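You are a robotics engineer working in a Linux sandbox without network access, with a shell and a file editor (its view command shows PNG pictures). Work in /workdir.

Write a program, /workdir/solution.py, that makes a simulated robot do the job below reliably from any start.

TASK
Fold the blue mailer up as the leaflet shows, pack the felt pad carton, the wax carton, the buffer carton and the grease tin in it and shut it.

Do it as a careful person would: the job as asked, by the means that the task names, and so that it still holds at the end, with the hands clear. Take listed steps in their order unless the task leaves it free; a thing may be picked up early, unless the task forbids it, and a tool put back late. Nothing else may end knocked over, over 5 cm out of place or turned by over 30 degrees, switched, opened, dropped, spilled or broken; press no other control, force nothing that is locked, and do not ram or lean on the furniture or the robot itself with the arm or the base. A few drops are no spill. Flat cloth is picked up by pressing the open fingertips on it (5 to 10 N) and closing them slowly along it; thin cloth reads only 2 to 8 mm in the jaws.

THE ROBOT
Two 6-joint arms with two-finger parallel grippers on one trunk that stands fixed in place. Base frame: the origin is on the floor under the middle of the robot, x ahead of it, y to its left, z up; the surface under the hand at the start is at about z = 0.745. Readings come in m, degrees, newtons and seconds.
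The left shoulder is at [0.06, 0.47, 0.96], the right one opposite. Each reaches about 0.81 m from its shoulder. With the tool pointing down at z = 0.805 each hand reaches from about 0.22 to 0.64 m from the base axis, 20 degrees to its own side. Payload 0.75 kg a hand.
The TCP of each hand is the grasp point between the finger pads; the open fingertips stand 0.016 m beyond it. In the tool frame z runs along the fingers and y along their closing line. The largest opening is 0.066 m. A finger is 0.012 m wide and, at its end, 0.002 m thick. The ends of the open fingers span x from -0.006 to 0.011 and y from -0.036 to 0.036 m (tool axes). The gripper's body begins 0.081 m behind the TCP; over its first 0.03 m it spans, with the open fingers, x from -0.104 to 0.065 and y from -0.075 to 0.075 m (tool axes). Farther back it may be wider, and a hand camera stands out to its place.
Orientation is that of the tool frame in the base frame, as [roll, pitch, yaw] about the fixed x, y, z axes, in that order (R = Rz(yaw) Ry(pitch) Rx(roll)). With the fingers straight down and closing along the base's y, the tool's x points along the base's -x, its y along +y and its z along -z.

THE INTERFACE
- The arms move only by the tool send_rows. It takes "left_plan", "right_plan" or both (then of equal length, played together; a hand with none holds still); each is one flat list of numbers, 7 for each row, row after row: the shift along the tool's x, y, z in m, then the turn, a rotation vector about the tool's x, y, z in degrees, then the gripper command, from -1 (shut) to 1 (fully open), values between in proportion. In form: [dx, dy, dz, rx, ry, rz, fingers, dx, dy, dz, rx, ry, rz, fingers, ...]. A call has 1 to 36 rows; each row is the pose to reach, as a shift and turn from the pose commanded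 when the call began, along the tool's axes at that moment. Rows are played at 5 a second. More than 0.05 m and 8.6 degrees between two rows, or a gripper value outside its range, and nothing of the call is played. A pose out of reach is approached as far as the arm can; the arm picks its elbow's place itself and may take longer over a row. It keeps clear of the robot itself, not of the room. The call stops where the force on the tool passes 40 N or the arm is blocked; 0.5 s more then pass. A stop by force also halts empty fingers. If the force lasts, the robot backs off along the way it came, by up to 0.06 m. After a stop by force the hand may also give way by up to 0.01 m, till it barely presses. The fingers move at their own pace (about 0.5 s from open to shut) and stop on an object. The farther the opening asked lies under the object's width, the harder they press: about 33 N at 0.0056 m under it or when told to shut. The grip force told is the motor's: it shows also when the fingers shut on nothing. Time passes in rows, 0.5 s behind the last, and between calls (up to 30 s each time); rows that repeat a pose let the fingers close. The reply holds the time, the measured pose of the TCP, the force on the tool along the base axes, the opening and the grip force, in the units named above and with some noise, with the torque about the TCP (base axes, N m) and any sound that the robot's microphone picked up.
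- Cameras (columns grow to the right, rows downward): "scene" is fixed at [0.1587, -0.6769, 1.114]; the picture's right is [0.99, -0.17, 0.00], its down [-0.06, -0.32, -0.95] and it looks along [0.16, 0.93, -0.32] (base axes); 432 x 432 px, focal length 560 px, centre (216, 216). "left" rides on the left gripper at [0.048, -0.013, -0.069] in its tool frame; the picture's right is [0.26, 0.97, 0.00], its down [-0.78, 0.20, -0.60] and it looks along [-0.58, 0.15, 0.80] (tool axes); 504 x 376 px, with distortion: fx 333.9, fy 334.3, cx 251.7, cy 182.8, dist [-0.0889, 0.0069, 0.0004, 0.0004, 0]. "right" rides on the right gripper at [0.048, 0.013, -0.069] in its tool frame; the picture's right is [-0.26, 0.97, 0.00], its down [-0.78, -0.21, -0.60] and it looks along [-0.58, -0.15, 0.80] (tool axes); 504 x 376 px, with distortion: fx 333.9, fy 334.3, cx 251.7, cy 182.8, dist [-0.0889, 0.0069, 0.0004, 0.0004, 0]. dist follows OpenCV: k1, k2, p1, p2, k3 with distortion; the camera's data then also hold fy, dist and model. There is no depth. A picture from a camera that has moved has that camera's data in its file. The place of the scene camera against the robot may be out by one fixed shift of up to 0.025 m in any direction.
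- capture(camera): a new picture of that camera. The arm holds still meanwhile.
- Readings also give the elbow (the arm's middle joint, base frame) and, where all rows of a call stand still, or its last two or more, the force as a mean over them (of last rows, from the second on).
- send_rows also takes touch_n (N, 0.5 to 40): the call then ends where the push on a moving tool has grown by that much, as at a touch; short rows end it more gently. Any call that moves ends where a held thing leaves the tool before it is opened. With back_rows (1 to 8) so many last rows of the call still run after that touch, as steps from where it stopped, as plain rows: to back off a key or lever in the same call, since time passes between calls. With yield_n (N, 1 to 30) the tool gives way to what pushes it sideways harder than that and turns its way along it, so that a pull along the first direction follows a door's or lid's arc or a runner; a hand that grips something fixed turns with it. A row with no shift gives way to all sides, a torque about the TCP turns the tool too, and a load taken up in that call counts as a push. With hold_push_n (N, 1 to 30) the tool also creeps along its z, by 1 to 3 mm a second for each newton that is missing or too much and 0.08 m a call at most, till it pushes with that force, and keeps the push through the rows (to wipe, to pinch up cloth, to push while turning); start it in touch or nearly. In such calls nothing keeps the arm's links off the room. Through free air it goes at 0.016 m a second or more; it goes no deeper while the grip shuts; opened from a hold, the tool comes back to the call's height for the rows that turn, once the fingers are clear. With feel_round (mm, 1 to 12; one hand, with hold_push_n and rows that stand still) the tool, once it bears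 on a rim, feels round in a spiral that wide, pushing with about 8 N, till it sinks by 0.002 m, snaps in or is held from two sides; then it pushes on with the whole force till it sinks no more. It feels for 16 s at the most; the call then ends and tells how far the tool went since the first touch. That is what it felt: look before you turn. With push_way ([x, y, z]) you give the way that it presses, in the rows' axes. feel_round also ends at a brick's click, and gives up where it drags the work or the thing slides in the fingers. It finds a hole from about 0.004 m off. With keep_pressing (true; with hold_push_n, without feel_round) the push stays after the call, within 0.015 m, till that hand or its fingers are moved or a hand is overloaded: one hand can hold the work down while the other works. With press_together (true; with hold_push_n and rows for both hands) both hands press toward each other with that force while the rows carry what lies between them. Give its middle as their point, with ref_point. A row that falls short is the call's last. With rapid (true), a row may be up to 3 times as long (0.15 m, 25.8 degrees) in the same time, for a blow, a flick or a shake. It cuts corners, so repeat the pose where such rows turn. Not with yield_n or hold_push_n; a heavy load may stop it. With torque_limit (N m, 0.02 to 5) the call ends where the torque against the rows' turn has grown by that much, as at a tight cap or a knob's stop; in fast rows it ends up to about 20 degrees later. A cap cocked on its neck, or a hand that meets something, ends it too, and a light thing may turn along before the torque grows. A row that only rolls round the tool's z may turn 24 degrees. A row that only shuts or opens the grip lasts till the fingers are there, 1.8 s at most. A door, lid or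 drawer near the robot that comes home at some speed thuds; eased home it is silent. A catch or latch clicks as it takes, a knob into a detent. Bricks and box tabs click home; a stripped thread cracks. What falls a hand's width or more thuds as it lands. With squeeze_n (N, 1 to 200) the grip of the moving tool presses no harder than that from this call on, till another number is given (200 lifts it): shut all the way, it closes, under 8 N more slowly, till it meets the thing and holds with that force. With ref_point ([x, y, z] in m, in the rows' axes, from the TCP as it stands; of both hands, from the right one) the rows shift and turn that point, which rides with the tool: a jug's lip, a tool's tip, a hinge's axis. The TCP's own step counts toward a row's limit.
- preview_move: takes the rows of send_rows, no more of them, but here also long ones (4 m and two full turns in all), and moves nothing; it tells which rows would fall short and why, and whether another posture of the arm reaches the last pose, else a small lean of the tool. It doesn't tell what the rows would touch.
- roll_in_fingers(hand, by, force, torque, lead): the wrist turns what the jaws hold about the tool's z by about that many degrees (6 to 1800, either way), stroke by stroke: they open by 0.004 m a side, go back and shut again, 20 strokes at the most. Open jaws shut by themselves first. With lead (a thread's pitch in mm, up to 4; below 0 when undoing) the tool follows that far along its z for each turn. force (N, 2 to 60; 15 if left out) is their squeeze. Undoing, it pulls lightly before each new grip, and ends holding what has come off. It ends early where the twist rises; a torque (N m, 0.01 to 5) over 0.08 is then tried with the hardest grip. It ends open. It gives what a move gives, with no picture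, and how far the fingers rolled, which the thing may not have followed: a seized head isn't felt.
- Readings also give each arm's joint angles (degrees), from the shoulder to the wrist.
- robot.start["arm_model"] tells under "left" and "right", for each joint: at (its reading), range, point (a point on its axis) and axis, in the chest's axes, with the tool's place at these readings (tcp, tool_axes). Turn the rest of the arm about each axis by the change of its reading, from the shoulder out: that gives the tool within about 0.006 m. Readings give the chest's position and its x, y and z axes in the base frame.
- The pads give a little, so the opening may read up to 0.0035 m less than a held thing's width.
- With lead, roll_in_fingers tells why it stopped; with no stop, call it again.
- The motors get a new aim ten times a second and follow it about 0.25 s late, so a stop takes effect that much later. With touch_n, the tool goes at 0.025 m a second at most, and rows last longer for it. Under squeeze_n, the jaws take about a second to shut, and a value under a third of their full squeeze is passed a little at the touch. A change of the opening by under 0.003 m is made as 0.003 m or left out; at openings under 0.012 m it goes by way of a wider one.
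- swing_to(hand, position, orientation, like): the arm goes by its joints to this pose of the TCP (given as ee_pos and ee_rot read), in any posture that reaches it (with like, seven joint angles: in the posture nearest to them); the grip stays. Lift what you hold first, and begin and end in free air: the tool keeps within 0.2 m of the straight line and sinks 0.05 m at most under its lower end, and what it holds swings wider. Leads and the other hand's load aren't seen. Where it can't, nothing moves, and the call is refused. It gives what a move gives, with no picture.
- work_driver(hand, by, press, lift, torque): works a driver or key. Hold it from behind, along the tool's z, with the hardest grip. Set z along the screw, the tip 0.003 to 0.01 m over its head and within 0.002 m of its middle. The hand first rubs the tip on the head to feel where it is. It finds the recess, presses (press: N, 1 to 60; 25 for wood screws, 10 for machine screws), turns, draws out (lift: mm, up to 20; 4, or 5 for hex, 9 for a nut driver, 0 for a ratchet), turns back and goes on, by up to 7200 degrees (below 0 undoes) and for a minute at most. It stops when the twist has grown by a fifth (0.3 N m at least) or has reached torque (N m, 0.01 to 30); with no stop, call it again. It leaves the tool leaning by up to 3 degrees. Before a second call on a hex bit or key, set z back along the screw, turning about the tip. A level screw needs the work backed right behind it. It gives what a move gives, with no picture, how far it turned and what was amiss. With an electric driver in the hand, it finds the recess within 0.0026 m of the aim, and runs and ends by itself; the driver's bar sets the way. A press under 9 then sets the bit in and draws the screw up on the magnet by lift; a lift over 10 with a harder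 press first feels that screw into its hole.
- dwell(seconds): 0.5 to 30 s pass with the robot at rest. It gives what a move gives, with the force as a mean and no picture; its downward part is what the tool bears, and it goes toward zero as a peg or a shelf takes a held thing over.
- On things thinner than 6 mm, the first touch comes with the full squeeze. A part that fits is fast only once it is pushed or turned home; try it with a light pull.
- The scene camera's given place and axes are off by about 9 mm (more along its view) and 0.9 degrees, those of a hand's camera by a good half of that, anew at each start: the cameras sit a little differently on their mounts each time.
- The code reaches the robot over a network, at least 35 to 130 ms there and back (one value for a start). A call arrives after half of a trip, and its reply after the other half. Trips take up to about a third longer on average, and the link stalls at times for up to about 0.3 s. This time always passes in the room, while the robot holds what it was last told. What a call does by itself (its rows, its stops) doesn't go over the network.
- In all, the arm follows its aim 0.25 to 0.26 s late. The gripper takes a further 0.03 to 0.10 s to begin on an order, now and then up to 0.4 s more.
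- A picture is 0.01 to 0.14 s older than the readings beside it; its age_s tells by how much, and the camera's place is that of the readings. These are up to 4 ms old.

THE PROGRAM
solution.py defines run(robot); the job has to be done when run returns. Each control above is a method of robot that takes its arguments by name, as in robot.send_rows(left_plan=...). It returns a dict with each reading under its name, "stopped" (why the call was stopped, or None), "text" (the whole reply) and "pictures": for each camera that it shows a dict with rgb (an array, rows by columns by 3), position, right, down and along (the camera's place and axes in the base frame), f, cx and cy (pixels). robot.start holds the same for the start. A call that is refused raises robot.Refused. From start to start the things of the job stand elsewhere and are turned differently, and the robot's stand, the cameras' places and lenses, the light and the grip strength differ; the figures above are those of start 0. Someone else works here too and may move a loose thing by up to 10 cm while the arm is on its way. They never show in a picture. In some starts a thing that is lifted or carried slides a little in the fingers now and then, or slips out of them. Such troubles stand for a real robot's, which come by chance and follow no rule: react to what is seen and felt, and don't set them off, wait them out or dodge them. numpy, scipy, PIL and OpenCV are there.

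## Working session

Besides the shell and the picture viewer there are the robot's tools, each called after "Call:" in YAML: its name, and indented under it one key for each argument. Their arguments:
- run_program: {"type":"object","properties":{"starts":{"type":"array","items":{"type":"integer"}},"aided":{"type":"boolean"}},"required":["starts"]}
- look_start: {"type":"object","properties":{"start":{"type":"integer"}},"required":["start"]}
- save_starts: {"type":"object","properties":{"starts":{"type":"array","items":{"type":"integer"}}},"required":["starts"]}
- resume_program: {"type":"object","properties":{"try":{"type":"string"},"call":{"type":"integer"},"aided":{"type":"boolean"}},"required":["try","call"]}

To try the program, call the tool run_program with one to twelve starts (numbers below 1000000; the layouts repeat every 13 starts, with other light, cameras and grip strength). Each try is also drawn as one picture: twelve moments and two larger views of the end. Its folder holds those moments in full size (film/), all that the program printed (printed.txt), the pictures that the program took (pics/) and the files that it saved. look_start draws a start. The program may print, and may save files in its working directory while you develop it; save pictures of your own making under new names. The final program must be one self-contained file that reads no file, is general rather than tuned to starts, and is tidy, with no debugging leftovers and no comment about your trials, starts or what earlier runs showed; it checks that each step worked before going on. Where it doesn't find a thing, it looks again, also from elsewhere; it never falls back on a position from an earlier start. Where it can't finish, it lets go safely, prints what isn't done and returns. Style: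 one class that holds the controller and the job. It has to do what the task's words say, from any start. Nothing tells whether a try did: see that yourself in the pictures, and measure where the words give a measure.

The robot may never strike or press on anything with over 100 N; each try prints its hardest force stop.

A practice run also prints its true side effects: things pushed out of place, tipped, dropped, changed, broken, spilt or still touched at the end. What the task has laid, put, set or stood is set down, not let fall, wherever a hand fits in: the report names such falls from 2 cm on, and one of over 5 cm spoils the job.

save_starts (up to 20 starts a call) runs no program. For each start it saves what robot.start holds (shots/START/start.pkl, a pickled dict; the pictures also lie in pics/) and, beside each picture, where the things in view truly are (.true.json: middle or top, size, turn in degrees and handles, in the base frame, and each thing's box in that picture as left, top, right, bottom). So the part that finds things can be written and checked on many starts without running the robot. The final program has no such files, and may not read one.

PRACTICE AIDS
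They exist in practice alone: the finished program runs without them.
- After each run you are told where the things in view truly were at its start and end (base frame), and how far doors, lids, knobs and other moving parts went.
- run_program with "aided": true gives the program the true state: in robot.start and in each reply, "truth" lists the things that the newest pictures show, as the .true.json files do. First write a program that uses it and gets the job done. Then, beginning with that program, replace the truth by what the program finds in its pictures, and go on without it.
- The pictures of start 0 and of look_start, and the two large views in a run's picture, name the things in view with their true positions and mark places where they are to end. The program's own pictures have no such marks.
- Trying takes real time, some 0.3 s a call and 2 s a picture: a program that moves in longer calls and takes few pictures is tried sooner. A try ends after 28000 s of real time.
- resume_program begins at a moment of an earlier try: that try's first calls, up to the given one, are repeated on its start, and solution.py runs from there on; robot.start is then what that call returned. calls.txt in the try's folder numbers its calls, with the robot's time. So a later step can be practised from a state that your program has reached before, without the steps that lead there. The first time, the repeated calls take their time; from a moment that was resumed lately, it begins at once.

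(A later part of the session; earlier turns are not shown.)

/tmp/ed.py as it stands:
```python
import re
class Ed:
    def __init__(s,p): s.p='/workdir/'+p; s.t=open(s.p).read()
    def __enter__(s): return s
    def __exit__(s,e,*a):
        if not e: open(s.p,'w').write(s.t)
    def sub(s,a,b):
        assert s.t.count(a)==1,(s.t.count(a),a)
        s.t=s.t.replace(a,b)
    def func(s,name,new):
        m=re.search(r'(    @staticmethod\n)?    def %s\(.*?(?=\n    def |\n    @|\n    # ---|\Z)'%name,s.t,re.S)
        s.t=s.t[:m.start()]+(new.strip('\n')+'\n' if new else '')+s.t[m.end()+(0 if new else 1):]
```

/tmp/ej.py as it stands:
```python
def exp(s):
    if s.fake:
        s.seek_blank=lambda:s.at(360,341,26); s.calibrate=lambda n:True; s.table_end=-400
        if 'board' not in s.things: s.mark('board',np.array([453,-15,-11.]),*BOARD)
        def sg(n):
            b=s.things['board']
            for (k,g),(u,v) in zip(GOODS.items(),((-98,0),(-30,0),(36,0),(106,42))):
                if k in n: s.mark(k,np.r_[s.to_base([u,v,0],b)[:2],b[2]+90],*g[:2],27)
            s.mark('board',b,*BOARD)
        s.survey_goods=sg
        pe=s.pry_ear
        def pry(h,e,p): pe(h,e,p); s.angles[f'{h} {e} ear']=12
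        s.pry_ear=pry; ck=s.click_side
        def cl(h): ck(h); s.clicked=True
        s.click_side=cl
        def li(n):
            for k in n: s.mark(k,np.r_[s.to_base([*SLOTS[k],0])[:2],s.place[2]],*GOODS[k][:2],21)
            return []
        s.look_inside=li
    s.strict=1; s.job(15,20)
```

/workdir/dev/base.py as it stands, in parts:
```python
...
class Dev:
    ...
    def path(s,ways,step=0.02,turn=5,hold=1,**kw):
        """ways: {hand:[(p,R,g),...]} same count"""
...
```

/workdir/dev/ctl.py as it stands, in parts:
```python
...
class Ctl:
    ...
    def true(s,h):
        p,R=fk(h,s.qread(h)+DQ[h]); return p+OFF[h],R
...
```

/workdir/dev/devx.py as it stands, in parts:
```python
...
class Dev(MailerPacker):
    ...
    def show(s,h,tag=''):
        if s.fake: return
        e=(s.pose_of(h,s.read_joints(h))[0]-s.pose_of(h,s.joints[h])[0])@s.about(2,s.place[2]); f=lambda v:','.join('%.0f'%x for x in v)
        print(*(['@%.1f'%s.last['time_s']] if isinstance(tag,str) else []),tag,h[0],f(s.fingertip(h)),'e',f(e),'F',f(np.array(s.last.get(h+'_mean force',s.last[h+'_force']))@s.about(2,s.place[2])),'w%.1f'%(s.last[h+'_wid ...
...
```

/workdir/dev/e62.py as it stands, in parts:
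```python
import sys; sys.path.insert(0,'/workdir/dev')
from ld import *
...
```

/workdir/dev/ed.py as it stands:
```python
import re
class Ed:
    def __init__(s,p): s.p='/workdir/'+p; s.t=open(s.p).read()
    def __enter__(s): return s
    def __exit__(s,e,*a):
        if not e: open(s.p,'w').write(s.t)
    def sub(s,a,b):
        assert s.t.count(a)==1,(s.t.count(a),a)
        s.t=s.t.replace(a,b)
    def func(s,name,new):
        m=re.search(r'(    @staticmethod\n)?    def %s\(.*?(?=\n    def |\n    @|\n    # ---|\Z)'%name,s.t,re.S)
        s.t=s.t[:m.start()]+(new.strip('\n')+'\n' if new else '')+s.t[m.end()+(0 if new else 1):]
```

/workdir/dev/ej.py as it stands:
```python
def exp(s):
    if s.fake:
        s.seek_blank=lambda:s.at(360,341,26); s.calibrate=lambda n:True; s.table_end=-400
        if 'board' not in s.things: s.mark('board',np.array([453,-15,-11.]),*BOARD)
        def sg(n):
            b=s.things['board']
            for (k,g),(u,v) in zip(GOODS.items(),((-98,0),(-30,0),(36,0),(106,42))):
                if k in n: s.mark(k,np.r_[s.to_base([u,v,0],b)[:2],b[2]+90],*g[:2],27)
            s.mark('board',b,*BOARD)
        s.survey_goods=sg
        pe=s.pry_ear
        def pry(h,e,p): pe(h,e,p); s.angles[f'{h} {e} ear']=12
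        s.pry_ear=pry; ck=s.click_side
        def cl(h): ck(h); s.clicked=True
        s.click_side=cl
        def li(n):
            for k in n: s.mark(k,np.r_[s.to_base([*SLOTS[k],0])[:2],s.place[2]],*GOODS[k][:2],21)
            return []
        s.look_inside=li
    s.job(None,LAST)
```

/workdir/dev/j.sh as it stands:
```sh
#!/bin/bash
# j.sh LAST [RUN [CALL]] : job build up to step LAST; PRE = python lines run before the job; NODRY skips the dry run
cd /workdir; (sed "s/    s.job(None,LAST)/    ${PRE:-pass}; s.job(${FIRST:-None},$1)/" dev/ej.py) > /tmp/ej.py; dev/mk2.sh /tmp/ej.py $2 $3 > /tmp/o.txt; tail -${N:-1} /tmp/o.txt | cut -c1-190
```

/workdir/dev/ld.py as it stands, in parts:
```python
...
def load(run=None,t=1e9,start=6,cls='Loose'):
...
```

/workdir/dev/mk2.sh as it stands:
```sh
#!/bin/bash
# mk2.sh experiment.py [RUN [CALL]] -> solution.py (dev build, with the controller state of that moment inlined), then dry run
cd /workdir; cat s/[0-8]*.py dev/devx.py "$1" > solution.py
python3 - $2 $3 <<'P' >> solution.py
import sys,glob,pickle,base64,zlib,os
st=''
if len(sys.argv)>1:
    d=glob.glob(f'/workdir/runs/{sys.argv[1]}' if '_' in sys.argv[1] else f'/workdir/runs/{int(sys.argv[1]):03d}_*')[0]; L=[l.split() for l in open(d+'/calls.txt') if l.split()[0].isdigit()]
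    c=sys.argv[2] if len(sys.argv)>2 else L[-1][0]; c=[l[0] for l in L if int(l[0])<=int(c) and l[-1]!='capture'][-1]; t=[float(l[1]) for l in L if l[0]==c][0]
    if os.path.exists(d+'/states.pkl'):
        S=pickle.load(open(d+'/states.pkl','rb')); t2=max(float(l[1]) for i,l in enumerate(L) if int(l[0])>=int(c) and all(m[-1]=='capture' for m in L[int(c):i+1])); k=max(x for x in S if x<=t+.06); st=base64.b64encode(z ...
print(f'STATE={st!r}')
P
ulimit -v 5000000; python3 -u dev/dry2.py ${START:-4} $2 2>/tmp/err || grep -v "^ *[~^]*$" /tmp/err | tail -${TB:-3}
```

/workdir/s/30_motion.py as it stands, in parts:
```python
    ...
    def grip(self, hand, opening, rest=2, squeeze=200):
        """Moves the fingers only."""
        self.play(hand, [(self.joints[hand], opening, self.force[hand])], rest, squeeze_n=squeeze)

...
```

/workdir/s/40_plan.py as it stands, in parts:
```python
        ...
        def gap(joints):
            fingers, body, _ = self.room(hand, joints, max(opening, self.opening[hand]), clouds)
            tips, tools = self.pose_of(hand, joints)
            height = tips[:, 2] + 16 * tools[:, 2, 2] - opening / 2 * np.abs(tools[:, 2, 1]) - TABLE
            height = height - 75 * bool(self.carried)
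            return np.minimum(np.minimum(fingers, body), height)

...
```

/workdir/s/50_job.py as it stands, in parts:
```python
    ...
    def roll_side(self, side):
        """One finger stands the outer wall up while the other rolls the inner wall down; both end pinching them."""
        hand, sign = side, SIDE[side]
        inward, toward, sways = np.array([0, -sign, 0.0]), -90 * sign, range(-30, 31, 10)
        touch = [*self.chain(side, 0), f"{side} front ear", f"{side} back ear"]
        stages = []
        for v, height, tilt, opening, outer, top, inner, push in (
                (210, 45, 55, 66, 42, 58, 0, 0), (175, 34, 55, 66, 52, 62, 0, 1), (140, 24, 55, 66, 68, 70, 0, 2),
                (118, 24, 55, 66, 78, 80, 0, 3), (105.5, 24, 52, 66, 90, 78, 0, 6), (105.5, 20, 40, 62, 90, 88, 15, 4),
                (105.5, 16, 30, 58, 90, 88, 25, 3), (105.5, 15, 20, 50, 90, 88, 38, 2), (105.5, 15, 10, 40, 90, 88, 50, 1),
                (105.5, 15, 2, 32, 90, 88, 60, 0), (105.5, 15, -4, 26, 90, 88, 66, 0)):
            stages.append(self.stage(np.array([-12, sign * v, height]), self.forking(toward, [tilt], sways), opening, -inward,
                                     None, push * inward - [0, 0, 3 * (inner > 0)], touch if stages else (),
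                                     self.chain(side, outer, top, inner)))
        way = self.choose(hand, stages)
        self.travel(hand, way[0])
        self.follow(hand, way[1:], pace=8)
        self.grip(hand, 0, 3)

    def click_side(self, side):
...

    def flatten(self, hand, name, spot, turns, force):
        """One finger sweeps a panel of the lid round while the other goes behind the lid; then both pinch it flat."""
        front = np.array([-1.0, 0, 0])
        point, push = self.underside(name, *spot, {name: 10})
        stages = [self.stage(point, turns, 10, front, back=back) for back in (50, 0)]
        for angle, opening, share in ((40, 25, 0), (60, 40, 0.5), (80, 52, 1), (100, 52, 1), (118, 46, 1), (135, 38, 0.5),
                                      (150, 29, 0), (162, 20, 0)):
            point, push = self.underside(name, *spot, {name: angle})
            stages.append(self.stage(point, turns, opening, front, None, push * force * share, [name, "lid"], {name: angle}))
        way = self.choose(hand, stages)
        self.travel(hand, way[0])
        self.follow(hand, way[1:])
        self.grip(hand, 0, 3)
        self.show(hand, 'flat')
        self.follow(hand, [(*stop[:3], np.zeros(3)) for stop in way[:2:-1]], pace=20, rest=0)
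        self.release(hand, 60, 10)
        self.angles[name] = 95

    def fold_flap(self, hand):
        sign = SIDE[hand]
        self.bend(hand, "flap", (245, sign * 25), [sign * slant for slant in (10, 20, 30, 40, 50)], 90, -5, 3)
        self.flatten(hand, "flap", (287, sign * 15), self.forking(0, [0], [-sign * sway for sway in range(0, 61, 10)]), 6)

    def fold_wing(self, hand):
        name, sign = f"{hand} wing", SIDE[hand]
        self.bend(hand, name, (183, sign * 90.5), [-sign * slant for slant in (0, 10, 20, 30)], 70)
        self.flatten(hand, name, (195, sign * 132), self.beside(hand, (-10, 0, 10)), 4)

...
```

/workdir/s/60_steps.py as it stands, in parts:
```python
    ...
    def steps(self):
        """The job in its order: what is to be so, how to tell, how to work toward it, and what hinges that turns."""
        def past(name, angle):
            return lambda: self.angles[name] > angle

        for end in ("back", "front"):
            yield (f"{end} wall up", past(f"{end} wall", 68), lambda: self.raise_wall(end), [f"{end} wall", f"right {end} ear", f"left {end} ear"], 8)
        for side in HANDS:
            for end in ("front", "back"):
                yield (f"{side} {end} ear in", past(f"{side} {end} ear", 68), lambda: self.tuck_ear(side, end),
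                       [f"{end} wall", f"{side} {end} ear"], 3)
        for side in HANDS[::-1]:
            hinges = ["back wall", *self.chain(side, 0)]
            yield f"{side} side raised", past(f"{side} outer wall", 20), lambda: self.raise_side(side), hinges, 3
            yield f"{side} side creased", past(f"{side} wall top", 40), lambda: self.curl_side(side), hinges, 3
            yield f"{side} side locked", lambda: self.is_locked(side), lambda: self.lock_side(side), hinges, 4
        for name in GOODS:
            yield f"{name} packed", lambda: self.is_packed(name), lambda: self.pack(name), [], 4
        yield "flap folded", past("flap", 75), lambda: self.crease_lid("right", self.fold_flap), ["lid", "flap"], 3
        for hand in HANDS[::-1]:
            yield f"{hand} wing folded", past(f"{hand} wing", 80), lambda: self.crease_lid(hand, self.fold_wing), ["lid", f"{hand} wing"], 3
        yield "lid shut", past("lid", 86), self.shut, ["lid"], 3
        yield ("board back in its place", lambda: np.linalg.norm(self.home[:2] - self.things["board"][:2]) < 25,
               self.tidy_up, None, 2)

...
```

```bash
cd /workdir; grep -n "click\|sound\|heard" runs/108_start6/printed.txt | head; head -8 runs/108_start6/printed.txt; cat dev/e40.py | cut -c1-220
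```

```text
== 15 grease tin packed @1351
@1354 board [ 455. -196.  172.] end -304 boar[-4.  2.] grea[-0.  3.]
@1366.3 pinch r -68,-246,16 e -2,0,-1 F 1,-0,3 w40.2  M347,37,15 row=90 riw=99 rwt=80 rbe=90 lw=1 lwt=80 rw=1 flap=-1 liw=99
@1375.9 down r -24,-45,10 e 0,-2,-1 F -8,-7,2 w40.2  fw=89 bw=89 low=90
@1386 board [ 456. -192.  172.] end -304
@1392 obs0 0.16 348,40,15 e1,3,0 lwt=91(80)
== 16 flap folded @1392
@1398 obs1 0.17 348,39,15 e1,2,-0 lwt=90(80) liw=91(99)
def exp(s):
    s.clamp_side('left'); s.fold_flap('right'); s.cap('scene'); s.show('right','flap'); s.sync()
    s.fold_wing('right'); s.cap('scene'); s.show('right','wing')
    s.grip('left',40); s.release('left',60,10); s.cap('scene'); s.sync(); s.clamp_side('right')
    s.angles['left wing']=-4; s.fold_wing('left'); s.cap('scene'); s.show('left','wing')
    s.grip('right',40); s.release('right',90,0); s.cap('scene'); s.sync(); print(s.ang())
    s.press_ridge('left'); s.cap('left'); s.show('left','ridge'); s.trace=1; s.shut_lid('right'); s.cap('scene')
    for h in HANDS: s.release(h)
    s.cap('scene'); print(s.ang())
```

View /workdir/runs/108_start6/film.png

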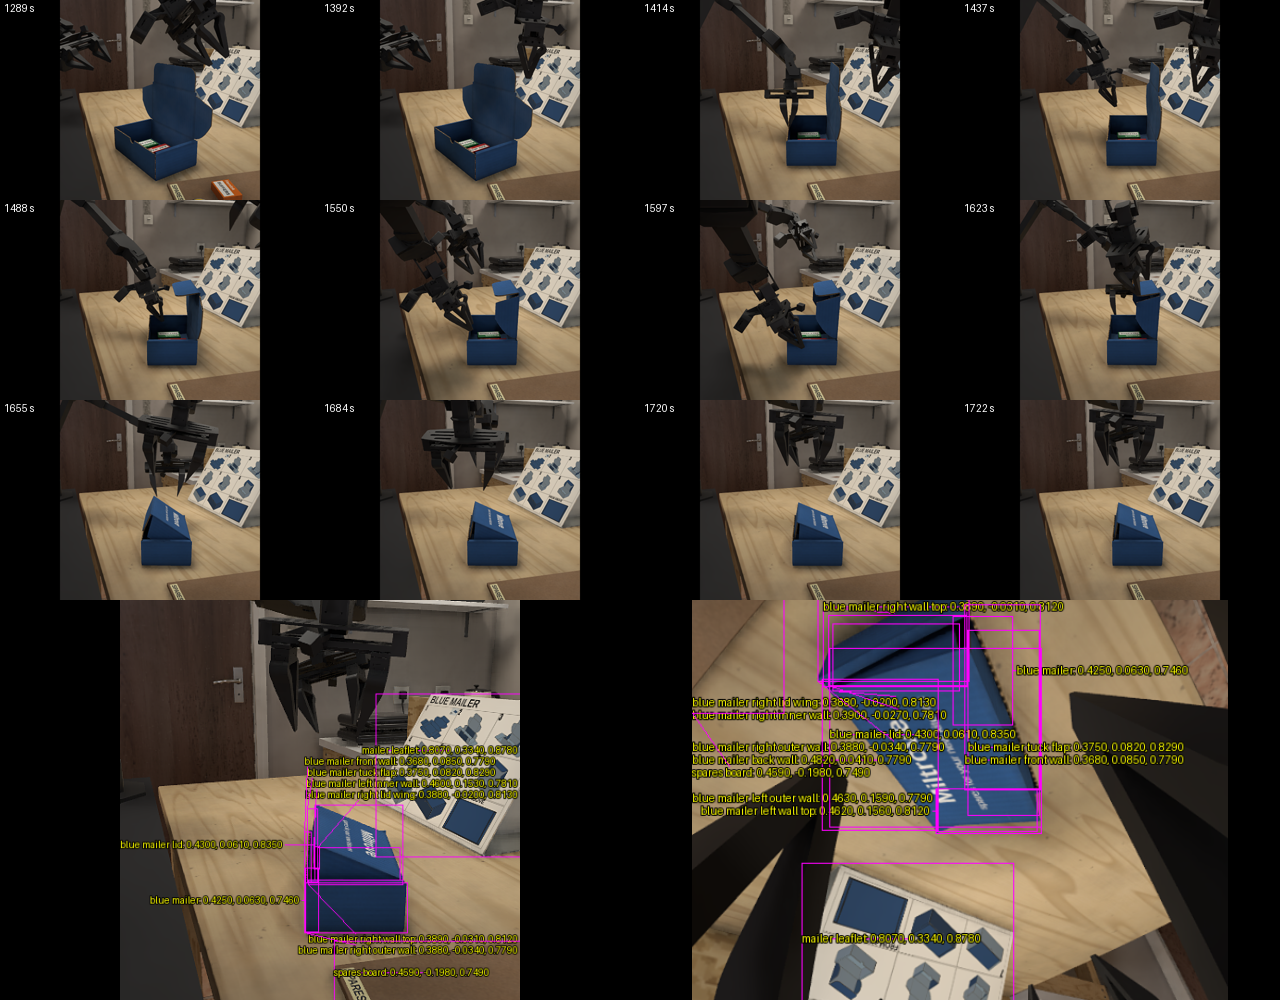

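```bash
cd /workdir && ls runs | grep -E "^0(7[5-9]|8[0-5])" | tr '\n' ' '; tail -32 runs/083_start4/printed.txt | cut -c1-170; grep -n "@1[67]..*home" runs/108_start6/printed.txt | head -2;  python3 - <<'EOF'
import json,glob
T=json.load(open(sorted(glob.glob('/workdir/shots/6/pics/*scene*.true.json'))[0]))
T=T if isinstance(T,list) else T.get('things',T)
for t in T:
    if 'lid' in t['name'] or 'flap' in t['name'] or t['name'] in('blue mailer','blue mailer inside'): print({k:v for k,v in t.items() if k not in('box',)})
EOF
```

```text
075_start4 076_start4 077_start4 078_start4 079_start4 080_start4 081_start4 082_start4 083_start4 085_start0 085_start12 085_start4 085_start5 085_start8 1 r 51,-9,178 e -1,1,3 F -9,-17,-0 w66.0  M402,71,-23 lwt=83 flap=92 low=90 liw=96 lfe=90 lw=93 rw=92 fw=90 bw=89
2 r 39,-10,170 e 0,0,-6 F 11,19,-1 w66.0 
3 r 54,-9,171 e -2,1,8 F -10,-16,2 w22.3  flap=120 bw=91
1 r 29,-7,162 e -3,3,4 F 7,15,3 w22.4  M402,71,-23 flap=131 lid=13
2 r 11,-8,154 e -0,2,6 F -3,-15,1 w22.6  lid=23 rwt=79
3 r -13,-7,136 e -6,3,4 F 3,16,3 w22.8  lid=40
4 r -28,-7,119 e -7,3,5 F -0,3,6 w22.7  lid=52
5 r -40,-7,95 e -10,3,3 F -1,3,6 w22.7  M402,70,-23 lid=67
6 r -44,-9,89 e -7,1,-4 F -0,-1,-3 w30.2  flap=106 lid=73
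7 r -53,-14,89 e 3,-3,-7 F 0,-5,-0 w65.9  M403,70,-23 flap=102
8 r -57,-14,75 e 2,-4,-7 F 3,2,4 w65.8  flap=96 lid=84
9 r -58,-15,64 e 2,-5,-5 F 1,5,12 w65.6  flap=94 lid=91 rfe=90
@693.4 home r -58,-16,64 e 2,-5,-5 F 0,-1,14 w65.6 
@694.6 home r -58,-16,63 e 2,-5,-6 F 0,5,20 w65.7 
 M401,69,-23
32:@1640.9 home r -57,-16,67 e 2,-6,-3 F 1,-2,16 w66.0  M401,73,-22 liw=98 lw=93 lid=92 flap=101
33:@1642.1 home r -57,-17,67 e 2,-6,-3 F 1,4,19 w66.0 
{'name': 'blue mailer', 'centre': [0.36, 0.341, 0.746], 'size': [0.206, 0.123, 0.003], 'yaw': -64.0, 'tilt': 0, 'foot_top_z': [0.745, 0.748]}
{'name': 'blue mailer inside', 'top': [0.364, 0.343, 0.748], 'size': [0.162, 0.096], 'yaw': -64.0}
```

```bash
cd /workdir && ls runs/083_start4 runs/083_start4/pics | tail -20 | tr '\n' ' '; python3 - <<'EOF'
import pickle,cv2,numpy as np,glob
C=pickle.load(open('/workdir/runs/083_start4/caps.pkl','rb'))
for c in C:
    print(c['read']['time_s'],c['cam'],{t['name'][12:]:t.get('now') for t in c['truth'] or [] if 'lid' in t['name'] or 'flap' in t['name']})
f=cv2.imread('/workdir/runs/083_start4/film.png'); cv2.imwrite('/tmp/a.png',f[400:])
L=sorted(glob.glob('/workdir/start0/pics/*.png')); print(L)
EOF
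```

```text
runs/083_start4: calls.txt caps.pkl film film.png log.pkl pics printed.txt solution.py states.pkl  runs/083_start4/pics: 453_left.json 453_left.png 470_scene.json 470_scene.png 473_scene.json 473_scene.png 694.6 scene {'left lid wing': 92.6, 'tuck flap': 93.7, 'lid': 91.2}
697.9 scene {'lid': 91.1, 'left lid wing': 92.6, 'tuck flap': 93.7, 'right lid wing': 92.4}
['/workdir/start0/pics/000_left.png', '/workdir/start0/pics/000_right.png', '/workdir/start0/pics/000_scene.png']
```

View /tmp/a.png

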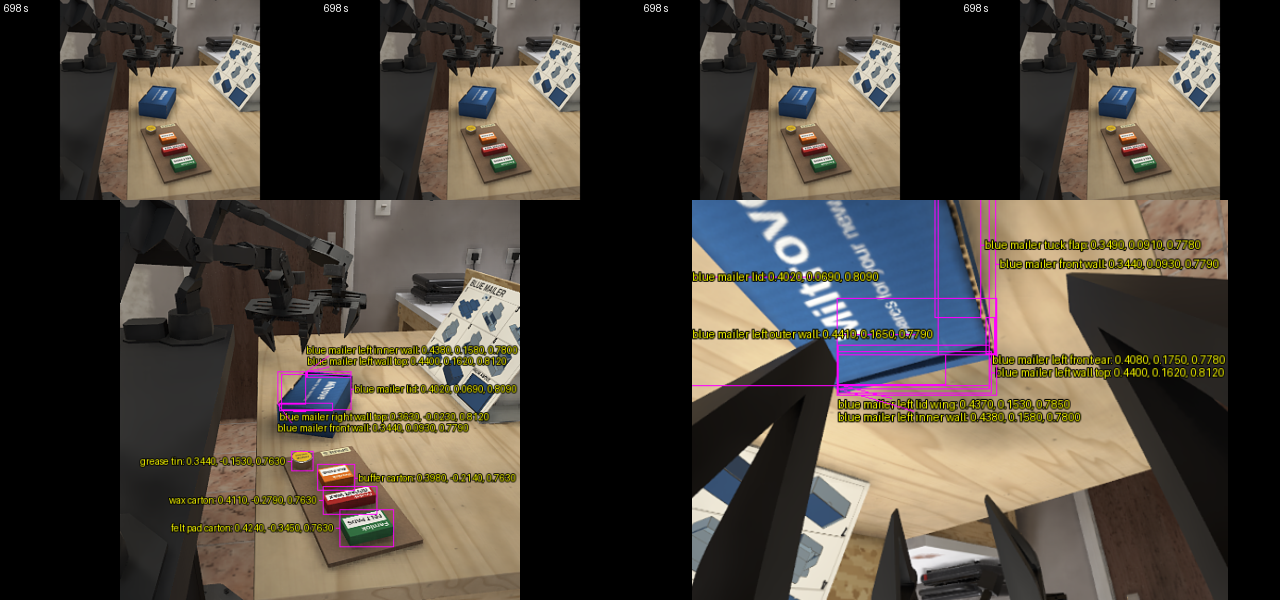

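```bash
cd /workdir && cat > /tmp/p.py <<'EOF'
import sys; sys.path.insert(0,'/workdir/dev')
from ed import Ed
with Ed('s/50_job.py') as e:
    e.sub("def flatten(self, hand, name, spot, turns, force):","def flatten(self, hand, name, spot, turns, force, gap):")
    e.sub("then both pinch it flat.","then both pinch it to a gap.")
    e.sub('''        self.grip(hand, 0, 3)
        self.show(hand, 'flat')''','''        self.grip(hand, gap, 3)
        self.show(hand, 'flat')''')
    e.sub("for sway in range(0, 61, 10)]), 6)","for sway in range(0, 61, 10)]), 6, 16)")
    e.sub("(-10, 0, 10)), 4)","(-10, 0, 10)), 4, 0)")
with Ed('s/60_steps.py') as e:
    e.sub('past("flap", 75)','past("flap", 70)')
EOF
python3 /tmp/p.py; awk '$2>1443 && $2<1447{printf "%s:%s:%s ",$1,$2,substr($4,1,3)}' runs/108_start6/calls.txt
```

```text
802:1443.6:sen 803:1443.7:cap 804:1443.8:cap 
```

```bash
cd /workdir && START=6 N=1 PRE="s.strict=1; s.holder='left'; s.hold=(s.clamp_side,'left')" FIRST=16 dev/j.sh 20 108_start6 802
```

```text
dry ok: robot 195 s, cpu 5.7 s, max rotvec step 7.8state at 1443.6 for 108_start6 call 802 time 1443.6
```

Call:
resume_program:
  try: "108_start6"
  call: 802
  aided: true

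```text
start 6: the program ran to its end; ended at 1682 s after 132 calls; force stops 0; side effects: none; picture: runs/109_start6/film.png
truly, at the start (base frame, m): blue mailer middle [0.36, 0.341, 0.746], turned -64.0 degrees; felt pad carton middle [0.549, -0.035, 0.763], turned -101.0 degrees; blue mailer inside top [0.364, 0.343, 0.748], turned -64.0 degrees; wax carton middle [0.483, -0.021, 0.763], turned -101.0 degrees; buffer carton middle [0.418, -0.008, 0.763], turned -101.0 degrees; grease tin middle [0.341, -0.036, 0.763], turned -101.0 degrees; spares board middle [0.453, -0.015, 0.749], turned -101.0 degrees; blue mailer right inner wall middle [0.453, 0.156, 0.746], turned to 0.0 degrees (shut 90.0, open 0.0); blue mailer right front ear middle [0.334, 0.186, 0.746], turned to -0.0 degrees (shut 90.0, open 0.0); blue mailer front wall middle [0.276, 0.3, 0.746], turned to 0.0 degrees (shut 90.0, open 0.0); blue mailer right wall top middle [0.437, 0.188, 0.746], turned to 0.0 degrees (shut 90.0, open 0.0); blue mailer back wall middle [0.444, 0.383, 0.746], turned to -0.0 degrees (shut 90.0, open 0.0); blue mailer left outer wall middle [0.299, 0.463, 0.746], turned to 0.0 degrees (shut 90.0, open 0.0); blue mailer right outer wall middle [0.421, 0.22, 0.746], turned to 0.0 degrees (shut 90.0, open 0.0); blue mailer left front ear middle [0.22, 0.414, 0.746], turned to -0.0 degrees (shut 90.0, open 0.0); blue mailer left back ear middle [0.386, 0.497, 0.746], turned to 0.0 degrees (shut 90.0, open 0.0)
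truly, at the end (base frame, m): blue mailer middle [0.41, 0.259, 0.746], turned -110.0 degrees; blue mailer left wall top middle [0.445, 0.353, 0.812], turned to 81.4 degrees (shut 90.0, open 0.0); blue mailer left lid wing middle [0.442, 0.344, 0.785], turned to 92.8 degrees (shut 90.0, open 0.0); blue mailer left outer wall middle [0.446, 0.356, 0.779], turned to 89.6 degrees (shut 90.0, open 0.0); blue mailer left inner wall middle [0.443, 0.35, 0.781], turned to 97.9 degrees (shut 90.0, open 0.0); blue mailer lid middle [0.411, 0.259, 0.809], turned to 91.0 degrees (shut 90.0, open 0.0); spares board middle [0.449, -0.006, 0.749], turned -93.0 degrees; blue mailer front wall middle [0.352, 0.28, 0.779], turned to 89.2 degrees (shut 90.0, open 0.0); blue mailer tuck flap middle [0.355, 0.279, 0.778], turned to 88.6 degrees (shut 90.0, open 0.0); blue mailer back wall middle [0.468, 0.238, 0.779], turned to 91.2 degrees (shut 90.0, open 0.0); blue mailer right wall top middle [0.376, 0.165, 0.812], turned to 80.8 degrees (shut 90.0, open 0.0); blue mailer right inner wall middle [0.378, 0.168, 0.781], turned to 98.5 degrees (shut 90.0, open 0.0); blue mailer right outer wall middle [0.375, 0.162, 0.779], turned to 89.6 degrees (shut 90.0, open 0.0); mailer leaflet middle [0.807, 0.334, 0.878], turned -90.0 degrees
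truly, parts that move: blue mailer right inner wall turns from 90 (shut) to 0 (open) degrees: 0 at the start, 0 to 99.8 on the way, 98.5 at the end; blue mailer right front ear turns from 90 (shut) to 0 (open) degrees: -0 at the start, -0 to 90 on the way, 89.6 at the end; blue mailer front wall turns from 90 (shut) to 0 (open) degrees: 0 at the start, 0 to 90.4 on the way, 89.2 at the end; blue mailer right wall top turns from 90 (shut) to 0 (open) degrees: 0 at the start, 0 to 80.8 on the way, 80.8 at the end; blue mailer back wall turns from 90 (shut) to 0 (open) degrees: -0 at the start, -0 to 91.2 on the way, 91.2 at the end; blue mailer left outer wall turns from 90 (shut) to 0 (open) degrees: 0 at the start, 0 to 90.2 on the way, 89.6 at the end; blue mailer right outer wall turns from 90 (shut) to 0 (open) degrees: 0 at the start, 0 to 90.4 on the way, 89.6 at the end; blue mailer left front ear turns from 90 (shut) to 0 (open) degrees: -0 at the start, -0 to 89.7 on the way, 89.5 at the end
== 16 flap folded @1444
@1476.5 flat r 58,-13,155 e -2,1,6 F -4,-7,4 w14.4  M412,70,-20 flap=160 lwt=81 liw=99 low=90 rw=1 fw=90 lw=1 bw=90 rwt=80
@1482 obs0 0.13 411,73,-20 e-1,3,-0 lid=1 flap=86 lwt=91(81) liw=91(99)
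== 17 right wing folded @1482
@1514.5 flat r 60,-57,137 e -1,-0,2 F -2,-8,5 w9.0  M412,71,-21 rw=172 lfe=90 lbe=90 flap=86
@1524 obs1 0.07 411,74,-20 e-1,2,1 lid=0 lwt=92(81) liw=91(99) rw=91?
== 18 left wing folded @1524
@1534 obs2 0.11 413,74,-21 e-0,3,0 lwt=91(81) liw=91(98)
@1541 obs3 0.09 413,75,-20 e0,4,1 riw=103(99)
@1545.2 pinch r -22,-102,47 e 0,-1,1 F -0,-5,3 w8.6  M413,71,-21 rfe=90 riw=100 row=90 rbe=90 rw=93
@1548 obs4 0.10 413,74,-21 e0,3,0
@1577.6 flat l 65,63,139 e 4,7,4 F -8,4,2 w8.0  M414,70,-21 t1 lw=172
@1588 obs5 0.06 415,74,-21 e1,4,-0 lid=-1 lw=94? liw=91(98)
== 19 lid shut @1588
@1597 obs6 0.10 414,73,-21 e0,3,0 lwt=90(81) riw=104(98)
@1606 obs7 0.12 414,73,-20 e-0,3,1 lwt=89(81) liw=92(98)
@1613 obs8 0.11 414,73,-21 e-0,3,0 lwt=89(81) liw=92(98)
@1634.7 home r -60,-14,66 e 0,-4,-3 F 0,2,16 w66.0  M404,73,-23 liw=98 lw=93 fw=89 flap=92 lid=91
@1635.9 home r -60,-15,66 e 0,-4,-3 F 1,2,18 w66.0 
@1646 obs9 0.08 403,76,-22 e-1,4,1 lid=90 lwt=90(81) liw=92(98) riw=104(98)
== 20 board back in its place @1646
@1650 board [ 458. -195.  172.] end -304 boar[-1.  3.]
@1663 obs10 0.17 409,259,-16 e-1,-0,4 lid=123(91) lwt=91(81) liw=92(98)
@1682 board [446.  -5. 176.] end -304 boar[-3.  1.]
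```

```bash
cd /workdir; cat s/45_vision.py
```

```text
    # ---- seeing ----

    def view(self, camera, data=None):
        """A picture with its lens, and its camera's given pose: in the tool's frame for a camera on a hand."""
        data = data or self.robot.capture(camera=camera)["pictures"][camera]
        position, axes = np.array(data["position"]) * 1000, np.c_[data["right"], data["down"], data["along"]]
        if camera in HANDS:
            origin, frame = self.read_pose(camera)
            position, axes = (position - origin) @ frame, frame.T @ axes
        rgb = cv2.GaussianBlur(data["rgb"].astype("f"), (0, 0), 1.0)
        if camera not in self.balance:
            self.find_balance(camera, rgb)
        return dict(camera=camera, pose=(position, axes), joints=self.read_joints(camera) if camera in HANDS else None,
                    rgb=rgb * self.balance.get(camera, np.float32(1)), dist=np.array(data.get("dist", [0.0] * 5)),
                    lens=np.array([[data["f"], 0, data["cx"]], [0, data.get("fy", data["f"]), data["cy"]], [0, 0, 1]]))

    @staticmethod
    def grow(mask, by):
        """A mask widened by so many pixels, or narrowed where that is below 0."""
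        disc = cv2.getStructuringElement(cv2.MORPH_ELLIPSE, (2 * abs(by) + 1,) * 2)
        return (cv2.dilate if by > 0 else cv2.erode)(mask.astype(np.uint8), disc) > 0

    @staticmethod
    def largest(mask, share=1.0):
        """The patches of a mask that have at least a share of the largest one's area."""
        _, labels, stats, _ = cv2.connectedComponentsWithStats(mask.astype(np.uint8))
        areas = np.r_[0, stats[1:, cv2.CC_STAT_AREA]]
        return mask & (areas >= share * areas.max())[labels]

    def find_balance(self, camera, rgb):
        """Finds a camera's white balance from the table round the blank, if the picture shows enough of it."""
        bright, coolness = rgb.max(2) > 70, np.log((rgb[..., 2] + 4) / (rgb[..., 0] + 4))
        wood = np.percentile(coolness[bright], 15)
        blank = self.largest(bright & (coolness > wood + 0.95))
        table = self.grow(blank, 20) & ~self.grow(blank, 5) & bright & (coolness < wood + 0.3)
        if blank.sum() > 2500 and table.sum() > 800:
            colour = np.median(rgb[table], 0)
            self.balance[camera] = (TABLE_TINT * colour[1] / colour).astype("f")

    def camera_pose(self, view):
        position, axes = view["pose"]
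        error = self.mount[view["camera"]]
        position, axes = position + error[:3], axes @ Rotation.from_rotvec(error[3:], degrees=True).as_matrix()
        if view["joints"] is None:
            return position, axes
        origin, frame = self.pose_of(view["camera"], view["joints"])
        return origin + frame @ position, frame @ axes

    def rays(self, view, mask, most=None):
        """The directions, in the camera's frame, of the pixels of a mask, or of a sample of them."""
        pixels = np.argwhere(mask)[:, ::-1].astype(float)
        pixels = np.vstack([self.random.permutation(pixels)[:most] if most else pixels, [0, 0]])
        rays = np.c_[cv2.undistortPoints(pixels[:, None], view["lens"], view["dist"])[:, 0], np.ones(len(pixels))][:-1]
        return rays / np.linalg.norm(rays, axis=1)[:, None]

    def land(self, view, rays, height):
        """Where rays meet the level plane at a height over the table."""
        position, axes = self.camera_pose(view)
        rays = rays @ axes.T
        return position[:2] + rays[:, :2] * ((TABLE + height - position[2]) / np.minimum(rays[:, 2], -1e-3))[:, None]

    def sort_pixels(self, view):
        """Masks of the blue card, of bare wood, and of the pixels near anything else, such as the robot."""
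        red, _, blue = np.moveaxis(view["rgb"], 2, 0)
        card, wood = blue - 1.5 * red > 10, (red - 1.2 * blue > 6) & (red > 65)
        return card, wood, self.grow(self.grow(~card & ~wood, -3), 7)

    def sample_mailer(self, view, flat=False):
        """Adds to a picture the rays by which it judges a model: on edges, on the card, and beside the card."""
        card, wood, foreign = self.sort_pixels(view)
        card = self.largest(card, 0.25)
        red, _, blue = np.moveaxis(view["rgb"], 2, 0)
        layers = np.dstack([(blue - red) / 2 + 128, 0 * red if flat else 70 * np.log(blue / 8 + 1)])
        edges = cv2.Canny(layers.clip(0, 255).astype(np.uint8), 20, 40, L2gradient=True) > 0
        edges &= self.grow(card, 3) & ~foreign & (self.grow(self.grow(wood, -5), 9) | (not flat))
        edges[:3] = edges[-3:] = edges[:, :3] = edges[:, -3:] = False
        beside = self.grow(self.grow(wood, -4) & self.grow(card, 45), 2)
        view["rays"] = [self.rays(view, mask, most) for mask, most in ((edges, 600), (self.grow(card, -2), 300), (beside, 300))]
        return view

    def mailer_faces(self, view, flat=False):
        """The corners, in the base frame, of that face of each panel which is turned to a camera."""
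        if flat:
            return [self.to_base(np.c_[outline, [CARD] * len(outline)]) for outline in [*self.outlines.values(), *STRIPS]]
        eye, faces = self.to_mailer(self.camera_pose(view)[0]), []
        for name, (turn, shift) in self.fold(self.angles).items():
            height = CARD * ((eye - shift) @ turn[:, 2] > CARD / 2)
            faces.append(self.outlines[name] @ turn[:, :2].T + height * turn[:, 2] + shift)
        return np.split(self.to_base(np.vstack(faces)), np.cumsum([len(face) for face in faces])[:-1])

    def misfit(self, view, faces, solid=False):
        """By how many pixels each of a picture's rays is at odds with convex faces; if solid, with their outline."""
        position, axes = self.camera_pose(view)
        corners = (np.vstack(faces) - position) @ axes
        counts = np.array([len(face) for face in faces])
        first = np.cumsum(counts) - counts
        following = np.arange(len(corners)) + 1
        following[first + counts - 1] = first
        normals = np.cross(corners[first + 1] - corners[first], corners[first + 2] - corners[first])
        heights = (normals * corners[first]).sum(1)
        sides = np.cross(corners[following], corners) * np.repeat(np.sign(heights), counts)[:, None]
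        sides *= view["lens"][0, 0] / np.linalg.norm(sides, axis=1)[:, None]
        edge, inside, outside = (np.maximum.reduceat(sides @ rays.T, first) for rays in view["rays"])
        if solid:
            edge = edge.min(0)
        else:
            depth = np.abs(heights[:, None] / (normals @ view["rays"][0].T + 1e-9))
            cover = np.where(edge < -1.5, depth, np.inf).min(0)
            edge = np.where(depth < cover + 8, edge, 99)
            edge = np.take_along_axis(edge, np.abs(edge).argmin(0)[None], 0)[0]
        return np.r_[edge, np.maximum(inside.min(0), 0), np.maximum(-outside.min(0), 0)]

    def mailer_misfit(self, views, flat=False):
        return np.concatenate([self.misfit(view, self.mailer_faces(view, flat), flat) for view in views])

    @staticmethod
    def fit(knobs, residuals, scales):
        """Robust least squares over knobs (holder, key, expected value, spread), with ever stricter tolerances."""
        expected, spread = np.array([knob[2:] for knob in knobs], float).T
        for scale in scales:
            base, slopes = residuals(), []
            for holder, key, _, _ in knobs:
                holder[key] += 0.01
                slopes.append(np.clip((residuals() - base) / 0.01, -30, 30))
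                holder[key] -= 0.01
            slopes = np.array(slopes)
            weighted = slopes / (1 + (base / scale) ** 2) ** 2 / (4 + scale ** 2)
            away = np.array([holder[key] for holder, key, _, _ in knobs]) - expected
            steps = np.linalg.solve(weighted @ slopes.T + np.diag(spread ** -2), -weighted @ base - away / spread ** 2)
            for (holder, key, _, _), step in zip(knobs, steps):
                holder[key] += step

    @staticmethod
    def discord(residuals, cap=5):
        """The share of rays that do not agree with a model."""
        return np.minimum(np.abs(residuals) / cap, 1).mean() if len(residuals) else 1.0

    def camera_knobs(self, camera):
        if camera == "scene":
            return [(self.mount[camera], k, 0, 15 if k < 3 else 1) for k in range(6)]
        return ([(self.mount[camera], k, 0, 4 if k < 3 else 0.4) for k in range(6)]
                + [(self.offset[camera], k, 0, spread) for k, spread in enumerate((2, 2, 2, 4, 3, 4))])

    def place_knobs(self, place, spread=50):
        return [(place, k, place[k], spread) for k in range(3)]

    def find_blank(self, views):
        """Searches pictures for the flat blank, at any heading; tells whether it is there."""
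        best, middle = (1.0, self.place), np.vstack(list(self.panel_points.values())).mean(0)
        for view in views:
            spots = self.land(view, self.rays(view, self.largest(self.sort_pixels(view)[0]), 500), CARD)
            for heading in range(-180, 180, 30) if len(spots) else ():
                self.place = np.r_[np.median(spots, 0) - (self.about(2, heading) @ middle)[:2], heading]
                self.fit(self.place_knobs(self.place, 200), lambda: self.mailer_misfit([view], True), (60, 40, 30, 20, 12, 8))
                best = min(best, (self.discord(self.mailer_misfit(views, True), 25), self.place), key=lambda pair: pair[0])
        self.place = best[1]
        return best[0] < 0.5

    def observe(self, views, hinges=()):
        """Fits the mailer's place and angles to pictures, where the hinges named may be anywhere; tells if all agrees."""
        place, angles, outcomes = self.place, self.angles, []

        def residuals():
            return self.mailer_misfit(views)

        def trial(name, angle):
            self.angles[name] = angle
            return self.discord(residuals(), 10) + abs(angle - angles[name]) / 20000

        areas = [{**view, "rays": [view["rays"][0][:0], *view["rays"][1:]]} for view in views]
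        for turn in (None, 0, -30, 30):
            self.place, self.angles = place + [0, 0, turn or 0], dict(angles)
            if turn is not None:
                self.fit(self.place_knobs(self.place, 100), lambda: self.mailer_misfit(areas), (80, 80, 60, 60, 40, 40, 25, 15, 8, 5))
            for name in hinges:
                lowest = -48.0 if self.angles[PANELS[name][0]] > 30 else 0.0
                self.angles[name] = min([angles[name], *np.arange(lowest, 121, 6)], key=lambda angle: trial(name, angle))
            knobs = [(self.angles, name, angle, 5 if name in hinges else 0.2 + min(abs(angle), 20) / 10)
                     for name, angle in self.angles.items() if name != "base"]
            self.fit(self.place_knobs(self.place) + knobs, residuals, (12, 8, 5, 3, 2, 1.5, 1.5))
            outcomes.append((self.discord(residuals()), self.place, self.angles))
            if outcomes[-1][0] < 0.16:
                break
        discord, self.place, self.angles = min(outcomes, key=lambda outcome: outcome[0])
        return discord < 0.3

    def lookouts(self, hand, point, distances, toward=0, spread=180, slants=(0, 45)):
        """A stage whose poses show a point (x, y, and its height if any) clear of the fingers, seen toward a heading."""
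        eye, lens = self.eye[hand]
        sight = lens @ [0, -0.2, 1] / np.hypot(0.2, 1)
        looks = self.turns @ sight
        slant = np.degrees(np.arccos(np.clip(-looks[:, 2], -1, 1)))
        aside = (np.degrees(np.arctan2(looks[:, 1], looks[:, 0])) - toward + 180) % 360 - 180
        turns = self.turns[(slant >= slants[0]) & (slant <= slants[1]) & (np.abs(aside) <= spread) & (self.turns[:, 2, 2] < -0.45)]
        points = np.vstack([turns @ ([2, 0, 16] - eye - distance * sight) for distance in distances])
        return self.stage(points + [*point, 0][:3], np.tile(turns, (len(distances), 1, 1)), OPEN, place=(0, 0, 0))

    def look_from(self, hand, stage):
        """Takes a hand to one of a stage's poses, and a picture from there once the arm is at rest."""
        self.travel(hand, self.choose(hand, [stage])[0])
        self.play(hand, [(self.joints[hand], OPEN, np.zeros(3))], 1)
        return self.view(hand)

    def calibrate(self, count):
        """Finds how the joints' readings and the cameras are off, from pictures of the flat blank; tells if all agree."""
        views = [self.sample_mailer(self.view("scene"), True)]
        for hand in HANDS:
            stage = self.lookouts(hand, self.to_base([20, -40 * (hand == "right"), 0])[:2], (220, 280, 350, 430), slants=(0, 55))
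            joints = self.joints_for(hand, stage["position"], stage["axes"], 1)
            kept = np.flatnonzero(((joints > JOINT_RANGE[0] + 15) & (joints < JOINT_RANGE[1] - 15)).all(1)
                                  & (joints[:, 4] > 20) & (np.abs(joints[:, 3]) < 100))
            kept = self.random.permutation(kept)[:600]
            kept = kept[np.minimum(*self.room(hand, joints[kept], OPEN, self.surroundings(hand))[:2]) > 60]
            chosen = [self.joints[hand]]
            for _ in range(count):
                apart = np.linalg.norm((joints[kept, None] - chosen) * [2, 2, 2, 1, 1, 0.7], axis=-1).min(1)
                chosen.append(joints[kept[apart.argmax()]])
            for _ in range(count):
                nearest = 1 + np.argmin([np.abs(each - self.joints[hand]).max() for each in chosen[1:]])
                self.travel(hand, (None, None, OPEN, None, chosen.pop(nearest)), 3)
                views.append(self.sample_mailer(self.view(hand), True))
                own = [view for view in views if view["camera"] == hand]
                self.fit(self.camera_knobs(hand), lambda: self.mailer_misfit(own, True), (40, 25, 15, 8, 4))
            self.park(hand, 400)
        views.append(self.sample_mailer(self.view("scene"), True))
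        knobs = self.place_knobs(self.place) + [knob for camera in self.mount for knob in self.camera_knobs(camera)]
        self.fit(knobs, lambda: self.mailer_misfit(views, True), (30, 15, 8, 4, 2, 1.5, 1, 1, 1))
        return max(self.discord(self.mailer_misfit([view], True)) for view in views) < 0.25

    def park(self, hand, distance=340, panel="base"):
        """Takes a hand to its own side, out of the other's way, where its camera overlooks the mailer and a panel."""
        turn, shift = self.fold(self.angles)[panel]
        point = self.to_base(0.75 * (turn @ self.panel_points[panel].mean(0) + shift)) - [0, 0, TABLE]
        stage = self.lookouts(hand, point, (distance, distance + 40), -90 * SIDE[hand], 50, (30, 52))
        self.travel(hand, self.choose(hand, [stage])[0], 3)

    def survey(self, *hinges):
        """Finds how the mailer stands, with all cameras; looks again from farther off if it is not made out."""
        for distance in (340, 400, 460):
            free = [hand for hand in HANDS if hand != self.holder]
            for hand in free:
                self.park(hand, distance, *hinges[-1:])
            views = [self.sample_mailer(self.view(camera)) for camera in ("scene", *free)]
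            if self.observe(views, hinges):
                return
        raise RuntimeError("the mailer is not made out")
```

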